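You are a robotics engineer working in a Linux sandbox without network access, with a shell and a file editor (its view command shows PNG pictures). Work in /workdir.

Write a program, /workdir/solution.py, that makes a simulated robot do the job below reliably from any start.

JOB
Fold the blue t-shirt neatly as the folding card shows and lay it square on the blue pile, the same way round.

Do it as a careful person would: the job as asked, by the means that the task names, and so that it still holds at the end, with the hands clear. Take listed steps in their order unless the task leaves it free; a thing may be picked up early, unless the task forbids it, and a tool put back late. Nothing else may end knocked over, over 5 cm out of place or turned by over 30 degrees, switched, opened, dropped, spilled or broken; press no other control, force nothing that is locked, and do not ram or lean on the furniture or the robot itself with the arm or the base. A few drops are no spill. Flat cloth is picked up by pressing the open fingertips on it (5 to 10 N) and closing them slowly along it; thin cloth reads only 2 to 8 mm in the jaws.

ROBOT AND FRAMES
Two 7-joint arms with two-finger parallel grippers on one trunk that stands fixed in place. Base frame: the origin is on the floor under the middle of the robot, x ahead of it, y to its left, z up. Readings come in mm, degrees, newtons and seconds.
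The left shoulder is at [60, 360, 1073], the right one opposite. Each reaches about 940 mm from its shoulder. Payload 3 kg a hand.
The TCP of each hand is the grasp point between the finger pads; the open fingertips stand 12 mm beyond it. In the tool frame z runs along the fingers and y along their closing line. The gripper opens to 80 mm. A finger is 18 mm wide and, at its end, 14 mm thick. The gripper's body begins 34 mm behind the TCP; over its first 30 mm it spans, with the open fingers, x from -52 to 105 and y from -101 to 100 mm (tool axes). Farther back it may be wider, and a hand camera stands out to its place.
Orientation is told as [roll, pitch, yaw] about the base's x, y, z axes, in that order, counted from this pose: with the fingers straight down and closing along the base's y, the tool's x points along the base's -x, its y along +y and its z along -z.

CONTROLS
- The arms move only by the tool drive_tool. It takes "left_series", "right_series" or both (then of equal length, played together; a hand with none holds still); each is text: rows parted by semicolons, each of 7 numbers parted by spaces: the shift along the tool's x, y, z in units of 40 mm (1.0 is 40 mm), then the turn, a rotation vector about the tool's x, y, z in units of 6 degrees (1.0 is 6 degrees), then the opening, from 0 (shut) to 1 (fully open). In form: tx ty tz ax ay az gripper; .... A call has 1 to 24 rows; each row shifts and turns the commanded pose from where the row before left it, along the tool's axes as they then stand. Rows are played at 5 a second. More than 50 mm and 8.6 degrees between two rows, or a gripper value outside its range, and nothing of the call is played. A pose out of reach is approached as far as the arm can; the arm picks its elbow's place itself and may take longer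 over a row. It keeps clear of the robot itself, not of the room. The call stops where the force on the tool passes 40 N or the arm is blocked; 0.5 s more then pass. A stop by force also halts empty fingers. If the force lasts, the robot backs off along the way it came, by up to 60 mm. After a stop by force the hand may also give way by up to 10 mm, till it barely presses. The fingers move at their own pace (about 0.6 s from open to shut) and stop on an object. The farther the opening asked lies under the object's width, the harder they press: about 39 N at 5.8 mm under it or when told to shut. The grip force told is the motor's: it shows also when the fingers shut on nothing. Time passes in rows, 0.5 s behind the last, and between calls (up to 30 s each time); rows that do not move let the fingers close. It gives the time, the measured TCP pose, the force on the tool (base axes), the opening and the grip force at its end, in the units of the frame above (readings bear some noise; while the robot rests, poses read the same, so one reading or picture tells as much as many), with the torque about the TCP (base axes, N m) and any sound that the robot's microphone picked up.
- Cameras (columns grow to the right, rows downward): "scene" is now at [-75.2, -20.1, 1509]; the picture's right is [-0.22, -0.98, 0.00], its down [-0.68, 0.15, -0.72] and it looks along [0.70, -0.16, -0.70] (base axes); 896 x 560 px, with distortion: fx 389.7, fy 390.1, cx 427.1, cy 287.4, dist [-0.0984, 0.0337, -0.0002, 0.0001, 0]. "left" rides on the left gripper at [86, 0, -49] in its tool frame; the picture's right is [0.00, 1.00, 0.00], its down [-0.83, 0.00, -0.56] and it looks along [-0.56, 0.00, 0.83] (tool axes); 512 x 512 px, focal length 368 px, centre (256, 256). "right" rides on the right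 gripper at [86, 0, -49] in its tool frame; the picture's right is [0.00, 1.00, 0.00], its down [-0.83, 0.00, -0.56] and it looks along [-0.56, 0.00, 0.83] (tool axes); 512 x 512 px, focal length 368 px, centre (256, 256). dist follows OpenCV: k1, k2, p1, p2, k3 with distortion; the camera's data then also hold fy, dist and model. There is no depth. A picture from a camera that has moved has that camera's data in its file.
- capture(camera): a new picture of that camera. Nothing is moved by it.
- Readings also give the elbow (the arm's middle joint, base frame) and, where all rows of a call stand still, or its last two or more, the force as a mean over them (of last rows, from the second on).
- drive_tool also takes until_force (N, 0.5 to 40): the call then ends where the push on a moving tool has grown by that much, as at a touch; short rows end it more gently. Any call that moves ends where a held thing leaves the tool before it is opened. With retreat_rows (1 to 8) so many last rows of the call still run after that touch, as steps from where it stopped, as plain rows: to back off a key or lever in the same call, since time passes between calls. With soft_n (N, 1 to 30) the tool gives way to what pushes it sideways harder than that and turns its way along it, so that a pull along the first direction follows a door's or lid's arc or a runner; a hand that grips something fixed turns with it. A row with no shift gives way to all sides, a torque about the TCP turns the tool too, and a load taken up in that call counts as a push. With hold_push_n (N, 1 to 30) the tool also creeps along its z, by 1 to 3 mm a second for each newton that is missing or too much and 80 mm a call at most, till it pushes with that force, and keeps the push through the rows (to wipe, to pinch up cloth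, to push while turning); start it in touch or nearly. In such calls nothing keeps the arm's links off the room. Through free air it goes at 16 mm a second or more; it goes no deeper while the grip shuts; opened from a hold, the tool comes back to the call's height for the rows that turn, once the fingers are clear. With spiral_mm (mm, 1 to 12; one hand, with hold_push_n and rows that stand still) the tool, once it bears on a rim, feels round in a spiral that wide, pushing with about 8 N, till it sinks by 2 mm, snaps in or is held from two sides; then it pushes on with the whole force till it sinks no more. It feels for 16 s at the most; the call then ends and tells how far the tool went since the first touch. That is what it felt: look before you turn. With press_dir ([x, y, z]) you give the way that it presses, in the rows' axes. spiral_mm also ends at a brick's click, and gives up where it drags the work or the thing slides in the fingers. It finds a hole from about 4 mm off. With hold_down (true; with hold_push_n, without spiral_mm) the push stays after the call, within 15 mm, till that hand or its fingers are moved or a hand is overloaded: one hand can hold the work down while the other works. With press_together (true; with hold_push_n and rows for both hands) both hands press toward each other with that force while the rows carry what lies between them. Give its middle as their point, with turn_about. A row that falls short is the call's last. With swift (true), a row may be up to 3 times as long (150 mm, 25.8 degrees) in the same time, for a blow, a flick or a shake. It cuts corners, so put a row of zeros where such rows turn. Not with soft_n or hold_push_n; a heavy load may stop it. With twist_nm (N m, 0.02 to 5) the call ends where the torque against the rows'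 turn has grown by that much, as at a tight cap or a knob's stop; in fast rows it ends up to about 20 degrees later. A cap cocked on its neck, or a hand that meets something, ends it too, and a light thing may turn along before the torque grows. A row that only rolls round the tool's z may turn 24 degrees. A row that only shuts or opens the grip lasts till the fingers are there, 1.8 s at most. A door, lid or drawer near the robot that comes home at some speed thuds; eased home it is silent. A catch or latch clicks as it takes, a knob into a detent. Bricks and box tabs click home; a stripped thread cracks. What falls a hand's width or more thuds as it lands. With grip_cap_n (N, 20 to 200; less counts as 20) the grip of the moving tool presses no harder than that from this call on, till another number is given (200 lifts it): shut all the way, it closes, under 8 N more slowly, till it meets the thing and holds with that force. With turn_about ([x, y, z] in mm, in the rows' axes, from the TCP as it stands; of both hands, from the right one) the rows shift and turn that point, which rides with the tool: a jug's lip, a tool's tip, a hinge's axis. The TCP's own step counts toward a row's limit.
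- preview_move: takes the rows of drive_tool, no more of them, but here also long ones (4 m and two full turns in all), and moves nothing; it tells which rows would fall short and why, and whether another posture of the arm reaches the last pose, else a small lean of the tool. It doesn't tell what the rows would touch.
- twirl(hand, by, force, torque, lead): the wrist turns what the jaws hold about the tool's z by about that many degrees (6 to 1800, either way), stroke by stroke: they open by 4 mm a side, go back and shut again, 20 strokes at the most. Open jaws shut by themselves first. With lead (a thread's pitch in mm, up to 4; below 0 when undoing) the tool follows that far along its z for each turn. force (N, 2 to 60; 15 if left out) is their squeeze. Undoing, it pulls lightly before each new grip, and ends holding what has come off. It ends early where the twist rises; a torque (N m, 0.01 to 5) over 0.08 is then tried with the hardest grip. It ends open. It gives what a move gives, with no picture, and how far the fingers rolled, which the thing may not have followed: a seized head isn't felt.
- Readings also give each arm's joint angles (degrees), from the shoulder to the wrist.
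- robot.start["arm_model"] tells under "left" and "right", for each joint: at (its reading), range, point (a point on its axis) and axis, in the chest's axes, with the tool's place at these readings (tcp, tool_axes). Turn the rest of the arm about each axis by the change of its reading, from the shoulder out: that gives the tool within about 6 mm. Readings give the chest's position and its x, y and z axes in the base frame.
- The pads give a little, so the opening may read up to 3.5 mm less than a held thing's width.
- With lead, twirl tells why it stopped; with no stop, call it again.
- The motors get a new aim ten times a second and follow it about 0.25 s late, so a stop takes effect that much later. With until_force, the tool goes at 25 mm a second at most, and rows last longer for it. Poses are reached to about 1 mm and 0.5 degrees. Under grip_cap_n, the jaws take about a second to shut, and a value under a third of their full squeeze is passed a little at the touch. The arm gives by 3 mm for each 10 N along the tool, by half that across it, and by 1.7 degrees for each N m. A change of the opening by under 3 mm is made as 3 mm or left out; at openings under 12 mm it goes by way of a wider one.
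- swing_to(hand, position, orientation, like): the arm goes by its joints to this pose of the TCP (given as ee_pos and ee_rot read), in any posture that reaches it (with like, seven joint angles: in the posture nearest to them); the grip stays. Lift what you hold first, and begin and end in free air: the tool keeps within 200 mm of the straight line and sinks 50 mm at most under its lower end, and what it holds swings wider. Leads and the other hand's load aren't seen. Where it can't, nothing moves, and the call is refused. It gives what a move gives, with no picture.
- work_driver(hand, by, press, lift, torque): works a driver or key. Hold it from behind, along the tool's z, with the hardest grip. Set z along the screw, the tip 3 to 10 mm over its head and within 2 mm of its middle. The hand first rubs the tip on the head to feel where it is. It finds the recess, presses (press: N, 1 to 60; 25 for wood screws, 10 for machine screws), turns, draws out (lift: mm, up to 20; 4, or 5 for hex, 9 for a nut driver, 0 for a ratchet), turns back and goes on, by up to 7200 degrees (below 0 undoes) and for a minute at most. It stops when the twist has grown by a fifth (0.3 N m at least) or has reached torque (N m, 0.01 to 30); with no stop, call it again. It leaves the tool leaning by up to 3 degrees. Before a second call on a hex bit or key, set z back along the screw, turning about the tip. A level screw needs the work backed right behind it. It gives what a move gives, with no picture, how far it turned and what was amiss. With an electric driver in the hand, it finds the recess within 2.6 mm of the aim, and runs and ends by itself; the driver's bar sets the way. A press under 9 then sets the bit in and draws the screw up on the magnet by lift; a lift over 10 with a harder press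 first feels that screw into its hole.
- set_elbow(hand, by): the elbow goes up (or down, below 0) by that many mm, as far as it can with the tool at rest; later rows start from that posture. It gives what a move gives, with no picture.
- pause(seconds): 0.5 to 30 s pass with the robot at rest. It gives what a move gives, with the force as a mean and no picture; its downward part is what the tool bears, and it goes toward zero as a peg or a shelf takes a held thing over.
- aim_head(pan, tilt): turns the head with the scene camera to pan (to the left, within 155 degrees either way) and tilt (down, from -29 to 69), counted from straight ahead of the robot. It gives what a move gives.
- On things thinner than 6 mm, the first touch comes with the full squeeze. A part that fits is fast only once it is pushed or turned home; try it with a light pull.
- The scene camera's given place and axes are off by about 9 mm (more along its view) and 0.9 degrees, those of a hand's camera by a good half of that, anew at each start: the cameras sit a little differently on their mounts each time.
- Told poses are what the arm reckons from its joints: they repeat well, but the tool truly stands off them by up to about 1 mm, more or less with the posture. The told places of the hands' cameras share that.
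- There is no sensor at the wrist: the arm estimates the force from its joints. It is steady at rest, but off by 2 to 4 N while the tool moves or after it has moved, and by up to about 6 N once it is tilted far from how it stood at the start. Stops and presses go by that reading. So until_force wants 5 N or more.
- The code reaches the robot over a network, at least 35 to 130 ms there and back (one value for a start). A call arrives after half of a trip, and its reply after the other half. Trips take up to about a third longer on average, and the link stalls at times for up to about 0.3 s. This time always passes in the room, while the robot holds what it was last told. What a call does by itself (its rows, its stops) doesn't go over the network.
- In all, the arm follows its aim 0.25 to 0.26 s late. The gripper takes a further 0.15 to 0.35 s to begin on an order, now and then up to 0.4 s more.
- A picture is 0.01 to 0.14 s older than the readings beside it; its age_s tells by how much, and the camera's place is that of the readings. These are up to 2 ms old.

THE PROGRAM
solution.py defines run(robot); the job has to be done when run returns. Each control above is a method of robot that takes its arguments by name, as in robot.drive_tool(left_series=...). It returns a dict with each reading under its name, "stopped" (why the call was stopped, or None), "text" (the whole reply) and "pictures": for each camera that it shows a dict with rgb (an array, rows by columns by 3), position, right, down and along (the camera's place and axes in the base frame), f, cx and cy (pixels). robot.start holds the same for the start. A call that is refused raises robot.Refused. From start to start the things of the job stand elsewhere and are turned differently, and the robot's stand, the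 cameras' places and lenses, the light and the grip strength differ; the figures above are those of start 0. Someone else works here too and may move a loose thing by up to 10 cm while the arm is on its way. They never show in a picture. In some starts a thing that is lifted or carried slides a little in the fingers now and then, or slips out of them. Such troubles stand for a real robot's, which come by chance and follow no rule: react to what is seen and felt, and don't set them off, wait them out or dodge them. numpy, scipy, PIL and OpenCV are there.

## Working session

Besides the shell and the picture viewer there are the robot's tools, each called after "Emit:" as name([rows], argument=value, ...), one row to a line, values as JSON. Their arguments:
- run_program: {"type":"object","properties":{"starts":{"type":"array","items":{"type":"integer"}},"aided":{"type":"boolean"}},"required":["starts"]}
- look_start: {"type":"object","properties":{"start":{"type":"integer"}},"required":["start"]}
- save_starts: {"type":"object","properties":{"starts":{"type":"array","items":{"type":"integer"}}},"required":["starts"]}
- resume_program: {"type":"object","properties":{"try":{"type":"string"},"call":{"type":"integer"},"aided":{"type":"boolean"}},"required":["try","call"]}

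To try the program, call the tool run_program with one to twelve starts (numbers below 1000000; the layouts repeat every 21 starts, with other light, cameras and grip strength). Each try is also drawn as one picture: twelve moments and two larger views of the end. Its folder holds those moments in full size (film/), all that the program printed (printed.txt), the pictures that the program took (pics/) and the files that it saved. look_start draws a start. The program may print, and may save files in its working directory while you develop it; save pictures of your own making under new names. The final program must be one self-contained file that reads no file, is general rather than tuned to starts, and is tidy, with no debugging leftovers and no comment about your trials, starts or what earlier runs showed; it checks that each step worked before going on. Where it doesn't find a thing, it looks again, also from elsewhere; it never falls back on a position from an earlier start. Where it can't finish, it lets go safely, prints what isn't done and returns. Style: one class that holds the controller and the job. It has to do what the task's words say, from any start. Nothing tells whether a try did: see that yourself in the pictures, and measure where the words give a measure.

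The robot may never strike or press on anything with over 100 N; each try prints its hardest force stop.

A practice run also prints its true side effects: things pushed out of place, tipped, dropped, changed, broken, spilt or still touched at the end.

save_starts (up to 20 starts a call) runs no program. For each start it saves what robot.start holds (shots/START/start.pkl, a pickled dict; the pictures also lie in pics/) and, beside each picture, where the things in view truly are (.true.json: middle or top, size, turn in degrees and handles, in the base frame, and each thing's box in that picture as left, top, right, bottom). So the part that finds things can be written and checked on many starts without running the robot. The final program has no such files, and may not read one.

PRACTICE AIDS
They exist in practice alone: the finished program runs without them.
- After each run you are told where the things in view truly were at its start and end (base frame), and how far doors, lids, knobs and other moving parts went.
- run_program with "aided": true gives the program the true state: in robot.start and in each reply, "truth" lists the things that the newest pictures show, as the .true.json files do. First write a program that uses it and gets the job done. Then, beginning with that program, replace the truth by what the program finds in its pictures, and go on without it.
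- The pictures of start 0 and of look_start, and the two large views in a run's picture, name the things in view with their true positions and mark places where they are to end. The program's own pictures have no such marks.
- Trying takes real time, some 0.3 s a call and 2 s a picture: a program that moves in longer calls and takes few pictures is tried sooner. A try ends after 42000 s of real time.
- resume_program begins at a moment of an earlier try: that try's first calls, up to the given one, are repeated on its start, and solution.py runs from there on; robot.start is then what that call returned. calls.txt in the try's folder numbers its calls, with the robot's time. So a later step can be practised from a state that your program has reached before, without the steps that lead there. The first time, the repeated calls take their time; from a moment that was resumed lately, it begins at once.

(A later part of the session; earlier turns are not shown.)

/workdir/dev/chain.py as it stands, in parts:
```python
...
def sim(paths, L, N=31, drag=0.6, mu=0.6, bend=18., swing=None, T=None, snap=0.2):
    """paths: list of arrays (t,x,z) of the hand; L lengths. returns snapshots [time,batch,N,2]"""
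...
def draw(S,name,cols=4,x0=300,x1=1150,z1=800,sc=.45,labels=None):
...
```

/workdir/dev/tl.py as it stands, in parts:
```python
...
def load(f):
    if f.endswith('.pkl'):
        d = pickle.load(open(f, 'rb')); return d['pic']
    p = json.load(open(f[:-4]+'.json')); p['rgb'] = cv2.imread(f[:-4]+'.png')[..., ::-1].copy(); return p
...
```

View /workdir/pics/a.jpg

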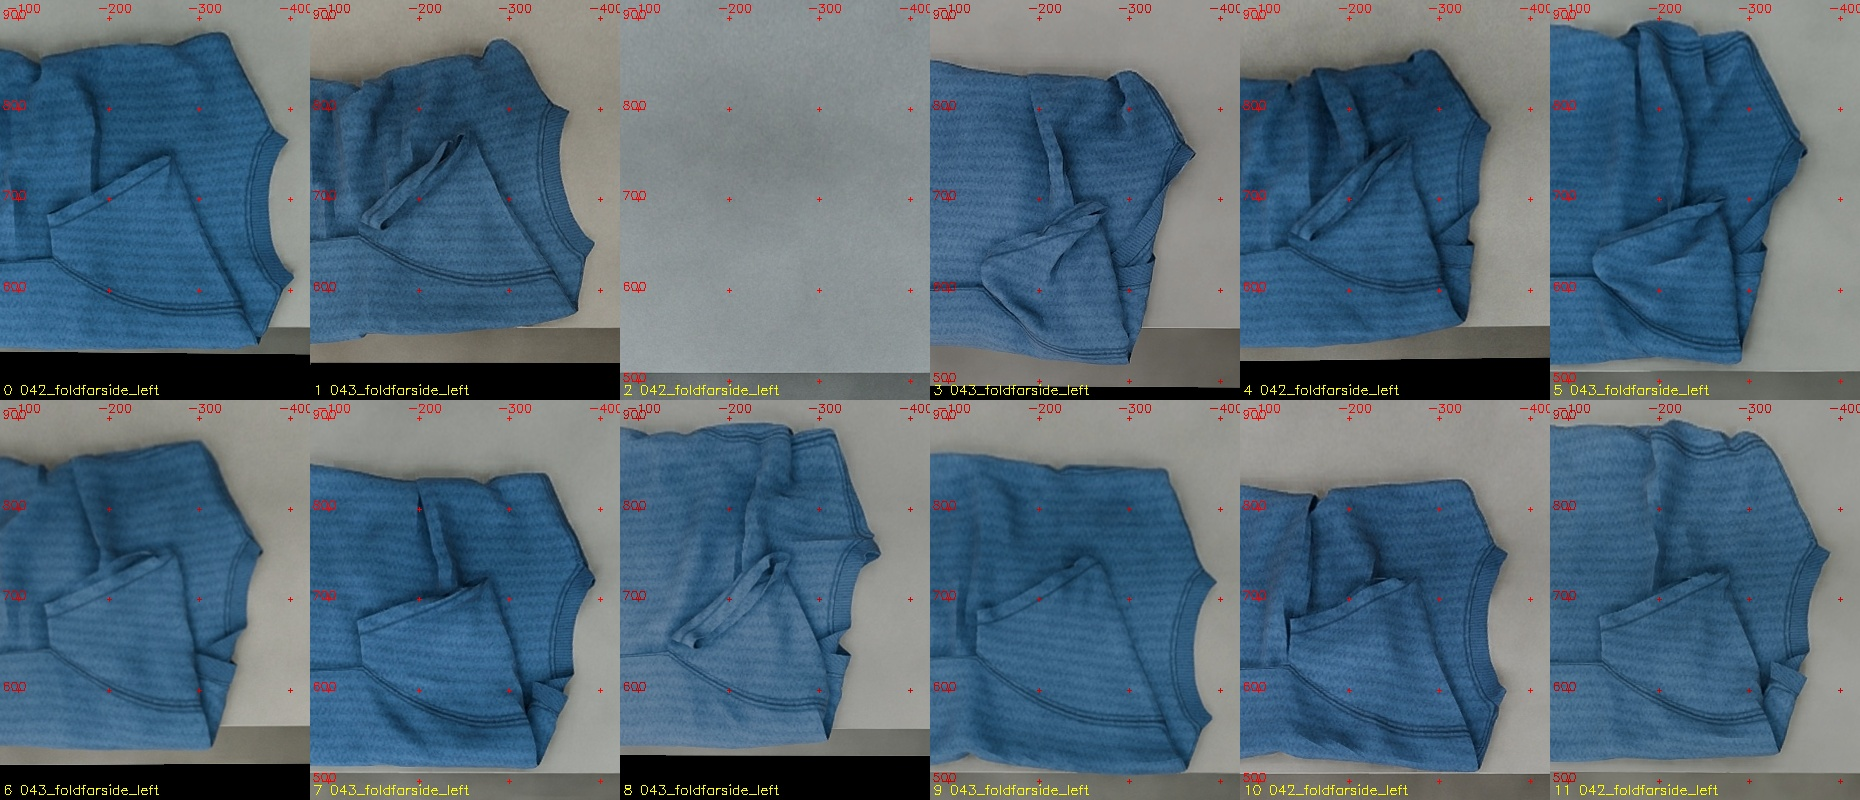

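View /workdir/pics/b.jpg

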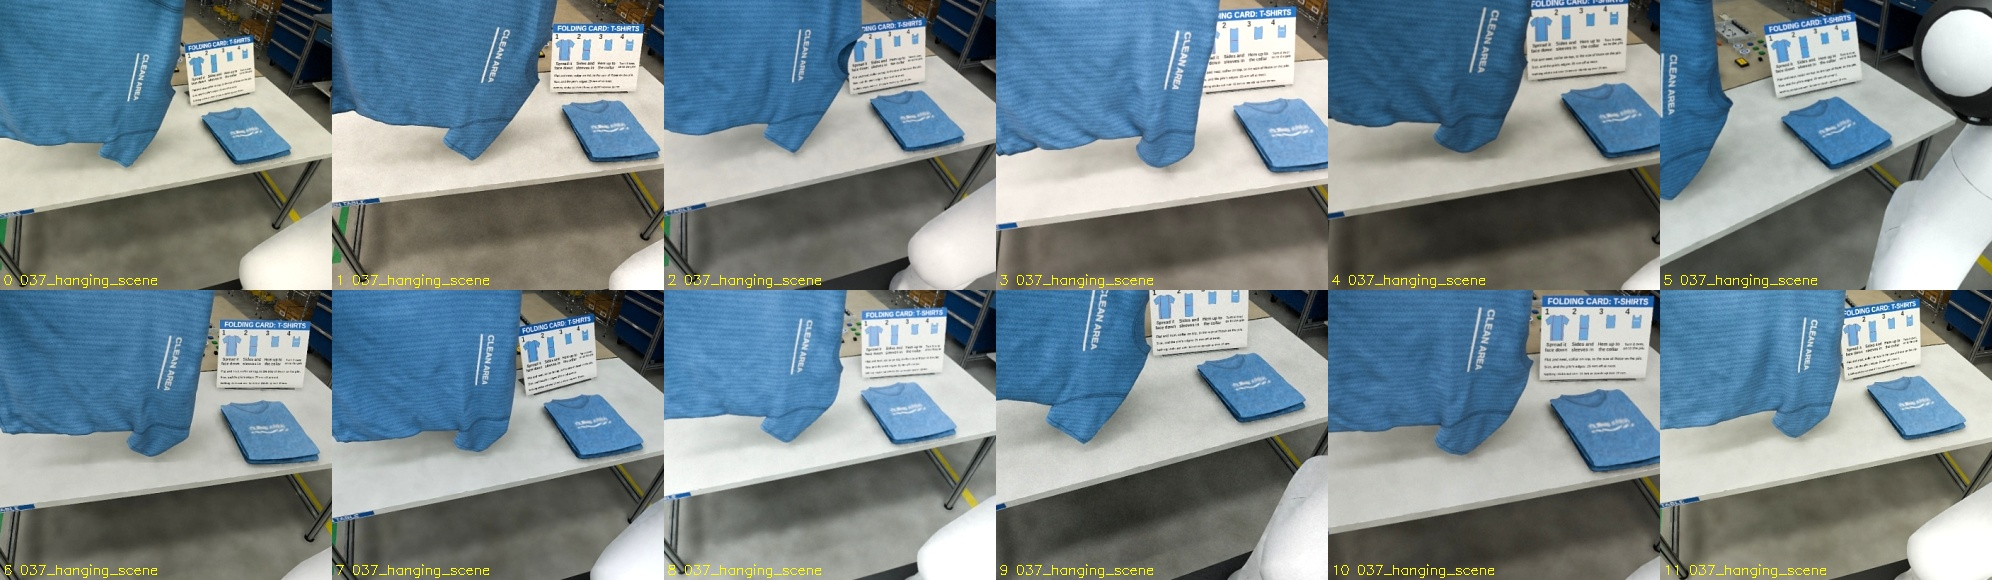

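```bash
cd /workdir; cat > dev/c5.py <<'E'
import sys; sys.path.insert(0,'dev')
from chain import *
def path(rows): return np.array([(0.2*i,*r) for i,r in enumerate(rows)],float)
c=725; P=[]; lab=[]
def tail(x,h,n):
    return [(x+(c-325-x)*t, h+(60-h)*t) for t in np.linspace(0,1,n+1)[1:]]
for x0,v in ((440,125),(560,85)):
  for drop in ((( 865,665),(890,560),(835,470)),((860,690),(885,600),(860,510)),((870,640),(880,520),(800,430))):
    rows=[(x0,755),(x0+v,755),(x0+2*v,750),(x0+3*v,735),*drop]; rows+=tail(*rows[-1],5); P.append(path(rows)); lab.append('v%d %s'%(v,drop[1]))
for x0,v in ((460,90),(420,100)):
    rows=[(x0,755),(x0+v*.7,755),(x0+1.7*v,755),(x0+2.8*v,750),(x0+4*v,730),(870,650),(885,540),(820,450)]; rows+=tail(*rows[-1],5); P.append(path(rows)); lab.append('4 rows v%d'%v)
S=sim(P,700); draw(S,'pics/a.jpg',labels=lab,x1=1250)
print([(int(s[:,0].max()),int(s[-1,0])) for s in S[-1]])
# Z-lay: hem section (L=368) and sleeve section (L=515)
P=[];Ls=[];lab=[]
xn=575
for turn,hh,arc in ((-45,255,.0),(-25,262,0),(-70,240,0),(-45,225,0)):
  for L in (368,500):
    rows=[(860,530),(860,530),(810,490),(750,445),(690,395),(630,345),(575,300),(xn+turn,hh),(xn+turn,hh)]
    rows+=[(xn+268*np.sin(a),14+258*np.cos(a)*(1-.25*np.sin(2*a))) for a in np.radians([3,18,33,48,62,75,88])]
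    P.append(path(rows)); Ls.append(L); lab.append('%d %d L%d'%(turn,hh,L))
S=sim(P,Ls,N=41,bend=15); draw(S,'pics/b.jpg',labels=lab,x0=450,x1=950,z1=560,sc=.8)
print([(int(s[:,0].min()),int(s[0,0]),int(s[-1,0])) for s in S[-1]])
E
time python dev/c5.py; python -c "
import cv2,numpy as np
a=cv2.imread('pics/a.jpg');b=cv2.imread('pics/b.jpg');w=max(a.shape[1],b.shape[1])
cv2.imwrite('pics/a.jpg',np.vstack([np.pad(i,((0,0),(0,w-i.shape[1]),(0,0))) for i in (a,b)]))"
```

```text
[(906, 743), (934, 794), (887, 747), (884, 744), (931, 791), (889, 749), (909, 746), (908, 744)]
[(571, 842, 645), (603, 842, 828), (571, 842, 641), (603, 842, 828), (576, 842, 659), (602, 842, 827), (567, 842, 640), (602, 842, 827)]
real	0m1.989s
user	0m2.056s
sys	0m0.016s
```

View /workdir/pics/a.jpg

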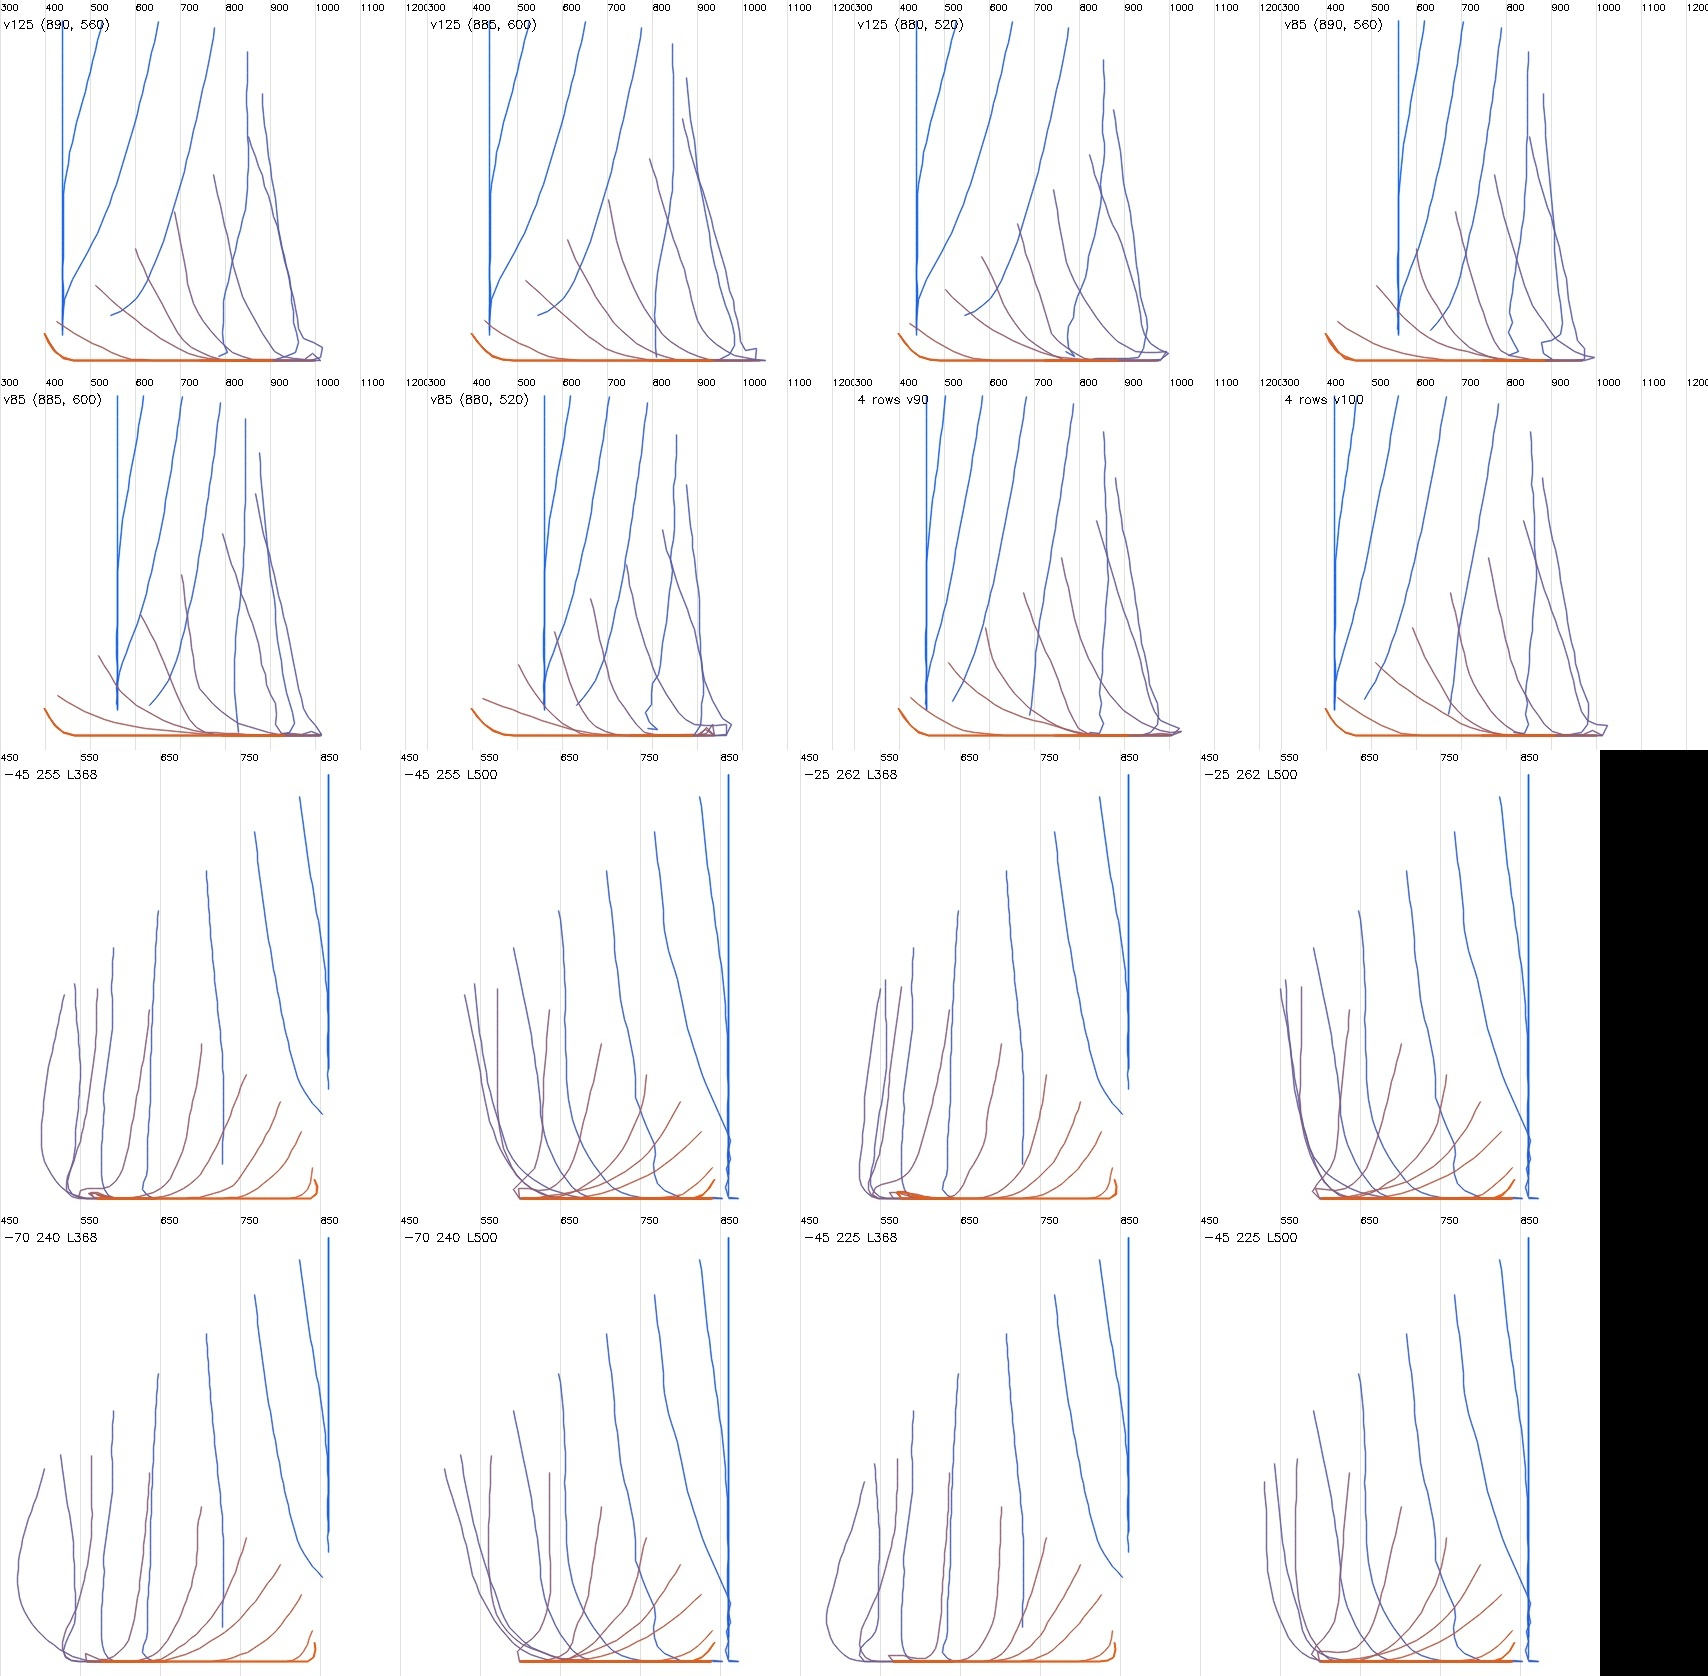

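```bash
cd /workdir; cat > dev/c5.py <<'E'
import sys; sys.path.insert(0,'dev')
from chain import *
def path(rows): return np.array([(0.2*i,*r) for i,r in enumerate(rows)],float)
c=725; P=[]; lab=[]
def tail(x,h,n):
    return [(x+(c-325-x)*t, h+(60-h)*t) for t in np.linspace(0,1,n+1)[1:]]
for x0,v in ((440,125),(560,85)):
  for drop in (((835,725),(850,660),(820,540),(760,430)),((835,725),(845,700),(830,590),(780,470)),((830,730),(820,700),(790,590),(740,470)),((835,725),(865,640),(870,520),(800,430))):
    rows=[(x0,755),(x0+v,755),(x0+2*v,750),(x0+3*v,735),*drop]; rows+=tail(*rows[-1],5); P.append(path(rows)); lab.append('v%d %s'%(v,drop[1]))
S=sim(P,700,N=25); draw(S,'pics/a.jpg',labels=lab,x1=1250)
print([(int(s[:,0].max()),int(s[-1,0])) for s in S[-1]])
P=[];Ls=[];lab=[]
xn=575
def seg(a,b,step): n=int(np.ceil(np.hypot(b[0]-a[0],b[1]-a[1])/step)); return [tuple(np.add(a,np.subtract(b,a)*t)) for t in np.arange(1,n+1)/n]
for turn,hh,x1 in ((-45,270,655),(-70,270,655),(-70,250,640),(-90,240,620)):
  for L in (368,500):
    rows=[(890,520)]*2+seg((890,520),(x1,370),45)+seg((x1,370),(xn+turn,hh),35)+[(xn+turn,hh)]
    way=[(xn-10,hh-5),(xn+70,235),(xn+150,170),(xn+215,95),(xn+255,45),(xn+272,16)]
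    for w in way: rows+=seg(rows[-1],w,48)
    P.append(path(rows)); Ls.append(L); lab.append('%d %d L%d'%(turn,hh,L))
S=sim(P,Ls,N=41,bend=18); draw(S,'pics/b.jpg',labels=lab,x0=450,x1=950,z1=560,sc=.8)
print([(int(s[:,0].min()),int(s[0,0]),int(s[-1,0])) for s in S[-1]])
a=cv2.imread('pics/a.jpg');b=cv2.imread('pics/b.jpg');w=max(a.shape[1],b.shape[1])
cv2.imwrite('pics/a.jpg',np.vstack([np.pad(i,((0,0),(0,w-i.shape[1]),(0,0))) for i in (a,b)]))
E
time python dev/c5.py
```

```text
[(1052, 1023), (1077, 1077), (1062, 1062), (1018, 960), (956, 898), (1003, 1003), (1016, 1016), (961, 902)]
[(581, 847, 664), (611, 847, 873), (583, 847, 658), (599, 847, 849), (575, 847, 648), (612, 847, 874), (563, 847, 627), (599, 847, 849)]
real	0m2.989s
user	0m2.927s
sys	0m0.073s
```

View /workdir/pics/a.jpg

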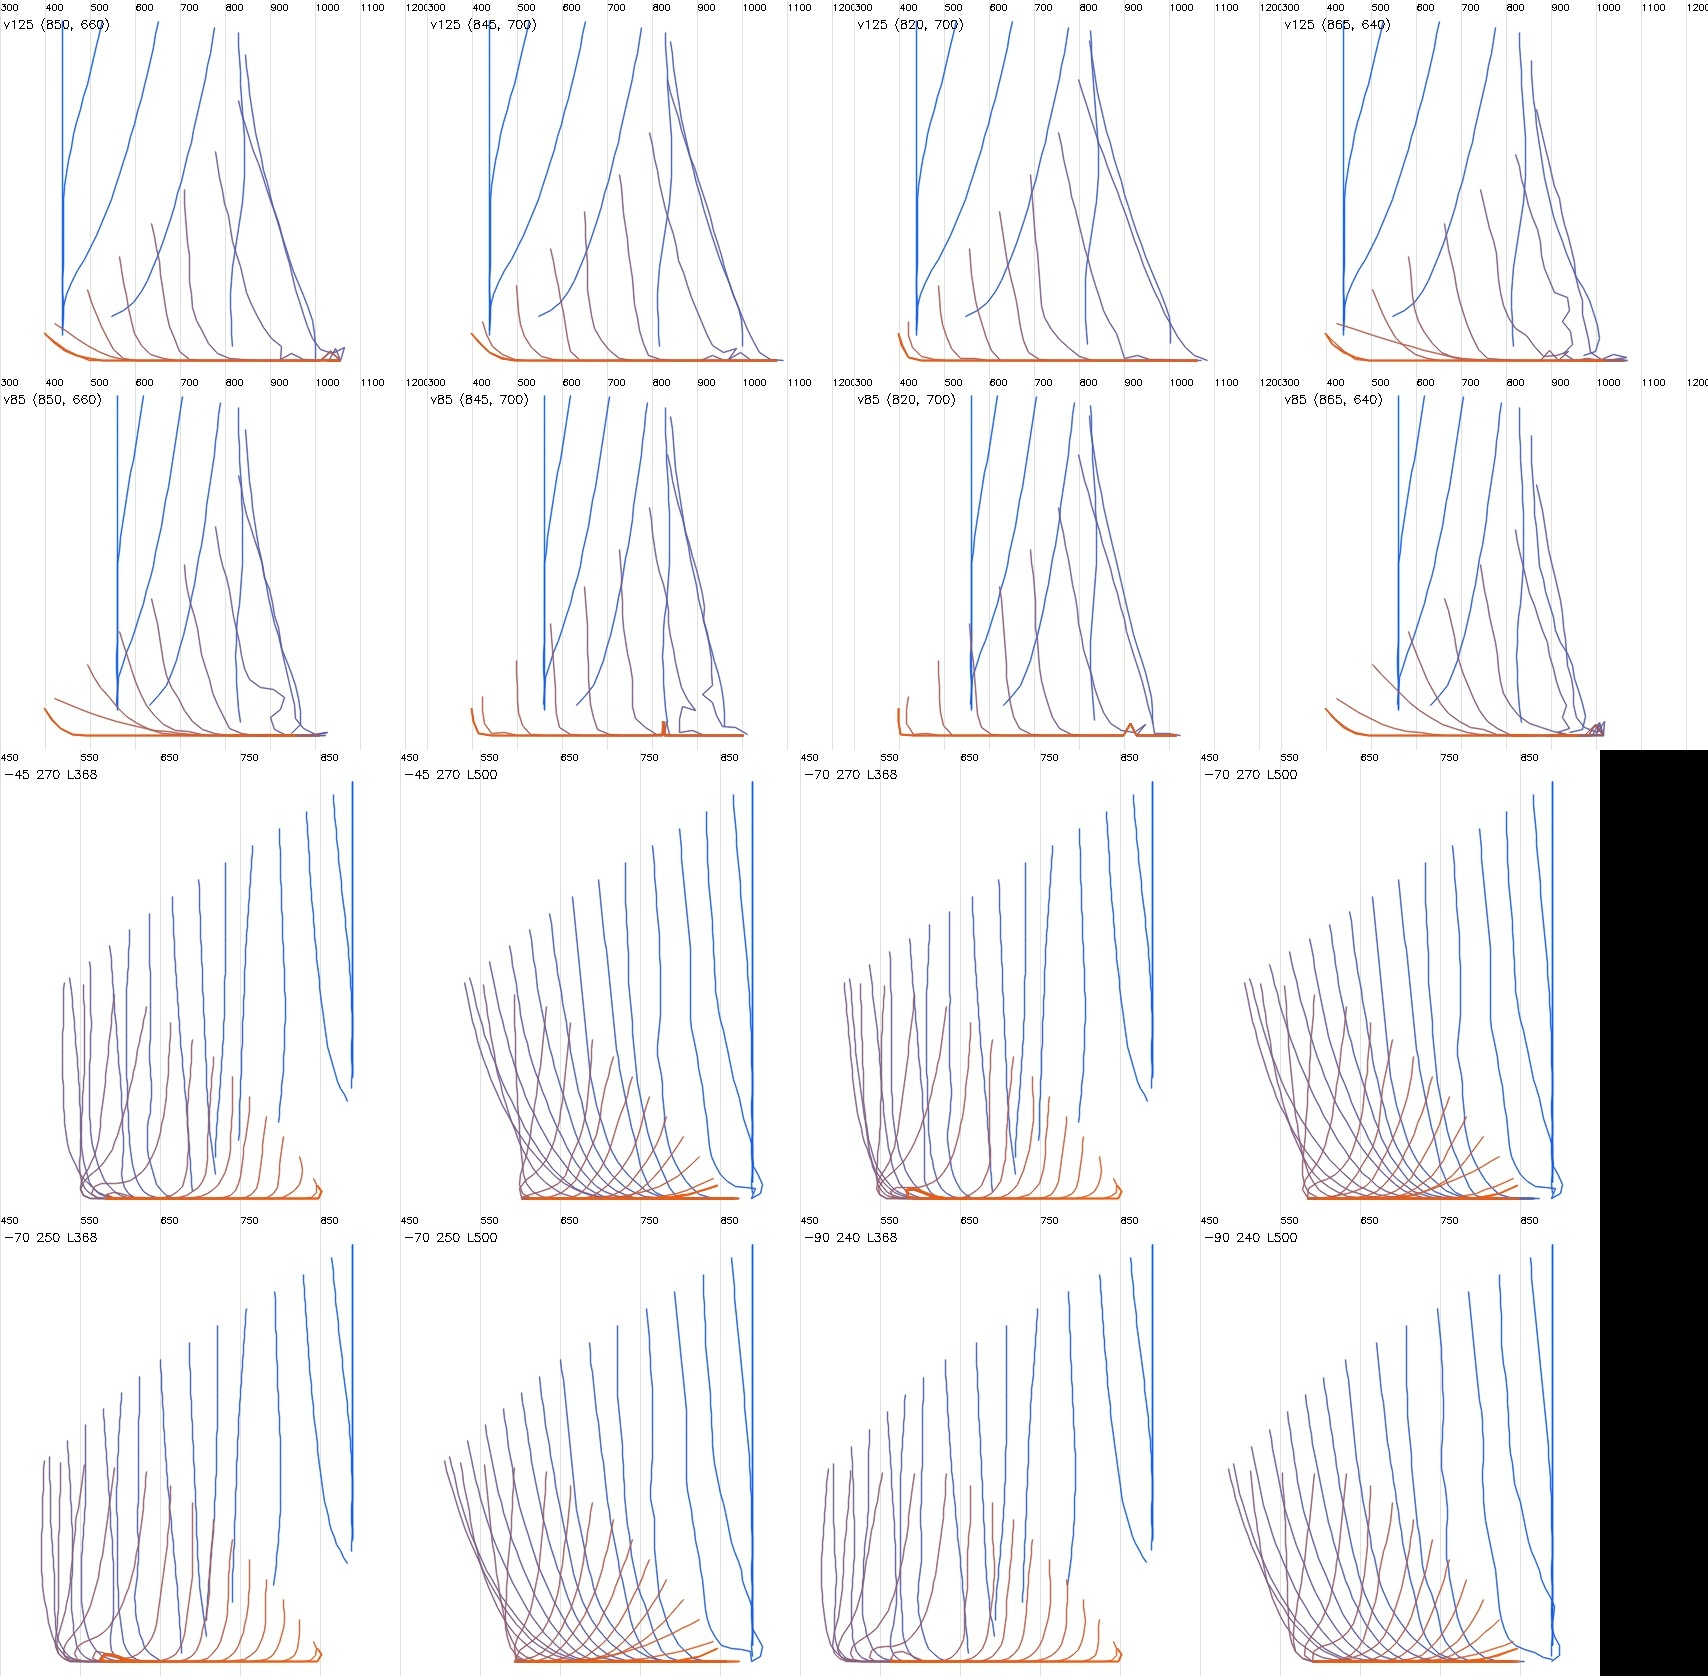

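```bash
cd /workdir; C=60,470,200,700 python dev/s.py 020_start9,020_start11 'hemup,lifted,carried' 4 380; O=b python dev/s.py 020_start9,020_start11 'pinched' 8 230; O=c python dev/s.py 020_start9 'final@0' 1 500 480,980,-960,-520,785; python -c "
import cv2,numpy as np
I=[cv2.imread('pics/%s.jpg'%n) for n in 'abc'];w=max(i.shape[1] for i in I)
cv2.imwrite('pics/a.jpg',np.vstack([np.pad(i,((0,0),(0,w-i.shape[1]),(0,0))) for i in I]))"
```

```text
(no output)
```

View /workdir/pics/a.jpg

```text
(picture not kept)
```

```bash
cd /workdir; python - <<'E'
import pickle
s=pickle.load(open('shots/0/start.pkl','rb'))
for h in ('left','right'):
    m=s['arm_model'][h]; 
    js=m['joints'] if isinstance(m,dict) and 'joints' in m else m
    print(h,[j['range'] for j in js] if isinstance(js,list) else js.keys())
E
grep -h SHORT runs/020_start1/log.txt runs/020_start7/log.txt | cut -c100-520 | head -5; grep -h '^pile' runs/020_start*/log.txt | cut -c1-150; C=0,560,0,896 python dev/s.py 020 'survey' 4 280
```

```text
left dict_keys(['at', 'range', 'point', 'axis', 'slides', 'tcp', 'tool_axes'])
right dict_keys(['at', 'range', 'point', 'axis', 'slides', 'tcp', 'tool_axes'])
895.0], [566.0, -58.0, 780.0])} left hand out of reach, approached as far as the arm can: row 2 (row 2: the arm would meet the other arm; short by 4.0 mm and 0.0 degrees)
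889.0], [577.0, -48.0, 773.0])} left hand out of reach, approached as far as the arm can: row 2 (row 2: the arm would meet the other arm; short by 10.0 mm and 0.0 degrees)
 770.0], [848.0, -34.0, 799.0])} left hand out of reach, approached as far as the arm can: row 5 (row 5: the arm would meet the other arm; short by 17.0 mm and 0.0 degrees)
ght hand): the force on the tool passed its limit at 40 N (the readings are from after the stop); the commanded pose is now the measured one
ht hand): the force on the tool passed its limit at 40 N (the readings are from after the stop); the commanded pose is now the measured one
pile (array([ 763. , -703.7]), 3.5763344764709473, 354.43342198322864, 282.26174487240894) top None edge 560.1323484077616 table 740.3 mount {'left': 
pile (array([ 771.8, -672.8]), -0.9391937255859375, 355.9030018472648, 284.8633636010969) top 779.1 edge 560.523741848551 table 740.1 mount {'left': a
pile (array([ 595, -275]), 1.123302698135376, 352.99097328490905, 283.31809094886614) top 777.6 edge 492.37765946354085 table 740.3 mount {'left': arr
pile (array([ 752.7, -706.6]), 3.4533162117004395, 352.9183530262188, 283.2691893212914) top 778.6 edge 481.9896669064783 table 740.5 mount {'left': a
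pile (array([ 709. , -718.4]), 0.9963478446006775, 353.79867349823223, 285.44379246123106) top None edge 509.7776335521271 table 740.7 mount {'left': 
pile (array([ 778.5, -674. ]), 0.0, 353.0, 283.0) top 777.8 edge 531.820407581832 table 740.2 mount {'left': array([-1.1, -0.9, -4.5,  0.2,  0.1, -0.3
pile (array([ 764.1, -695.4]), 4.361572742462158, 352.7044086760427, 282.63672875626173) top 779.2 edge 560.9790979310415 table 740.6 mount {'left': a
pile (array([ 708.5, -705.5]), 1.3639274835586548, 354.16153309590607, 283.443479771615) top 779.4 edge 511.86924643316127 table 740.3 mount {'left': 
pile (array([ 768.1, -656.1]), -2.3859405517578125, 351.5699511660472, 281.8804187769625) top None edge 561.1985309661002 table 739.7 mount {'left': a
pile (array([ 714.5, -701. ]), 0.0, 352.0, 281.0) top 777.9 edge 509.0625107618878 table 740.4 mount {'left': array([-5.2,  5.7,  7.2,  0.3,  0.3, -0.
pile (array([ 757.5, -657.7]), 1.2453643083572388, 355.1334850216364, 286.56272948704043) top None edge 558.8579384430099 table 740.3 mount {'left': a
pile (array([ 746.2, -746.8]), 1.420265555381775, 349.9089988037189, 280.2114092200735) top 778.9 edge 510.9490034808058 table 739.8 mount {'left': ar
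```

View /workdir/pics/a.jpg

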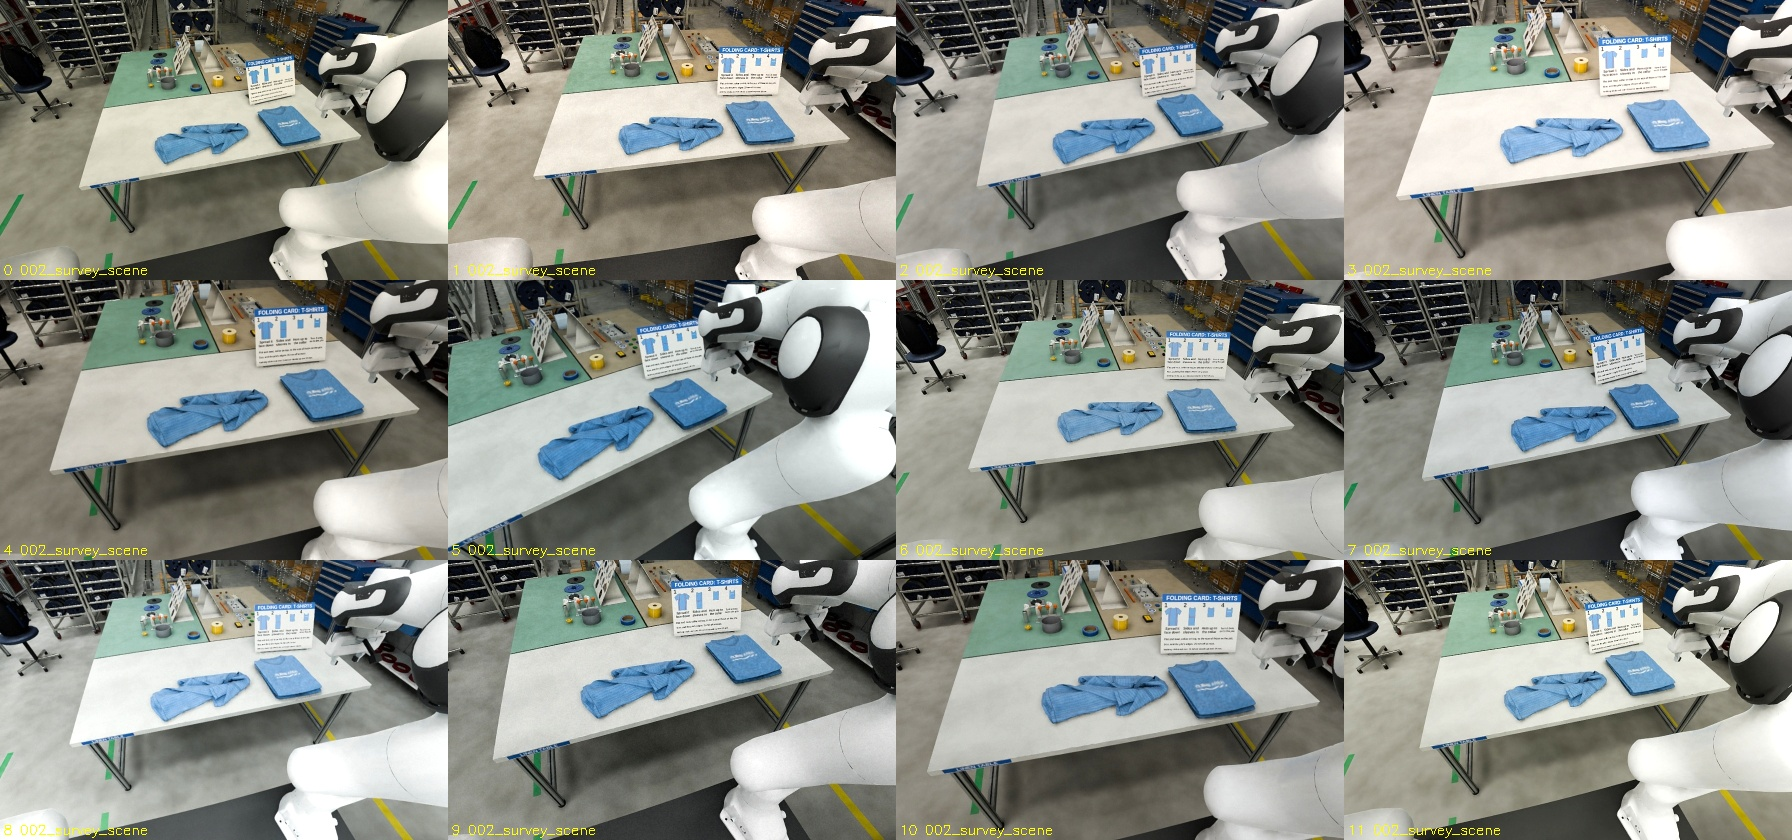

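```bash
cd /workdir; python - <<'E'
import pickle
s=pickle.load(open('shots/0/start.pkl','rb'))
for h in ('left','right'): print(h,s['arm_model'][h]['range'])
E
python dev/s.py 020_start3,020_start10,020_start11,020_start0 'findfrontedge' 8 230 400,700,-560,140,740; O=b python dev/s.py 020_start3,020_start10,020_start11,020_start0 'findfrontedge' 8 230;  python dev/s.py 020_start3,020_start10,020_start11,020_start0 'findfrontedge' 4 200 400,700,-560,140,740; python -c "
import cv2,numpy as np
I=[cv2.imread('pics/%s.jpg'%n) for n in 'ab'];w=max(i.shape[1] for i in I)
cv2.imwrite('pics/a.jpg',np.vstack([np.pad(i,((0,0),(0,w-i.shape[1]),(0,0))) for i in I]))"
```

```text
left [[-164.0, 164.0], [-99.0, 99.0], [-164.0, 164.0], [6.0, 174.0], [-164.0, 164.0], [-33.0, 179.0], [-209.0, 119.0]]
right [[-164.0, 164.0], [-99.0, 99.0], [-164.0, 164.0], [6.0, 174.0], [-164.0, 164.0], [-33.0, 179.0], [-209.0, 119.0]]
```

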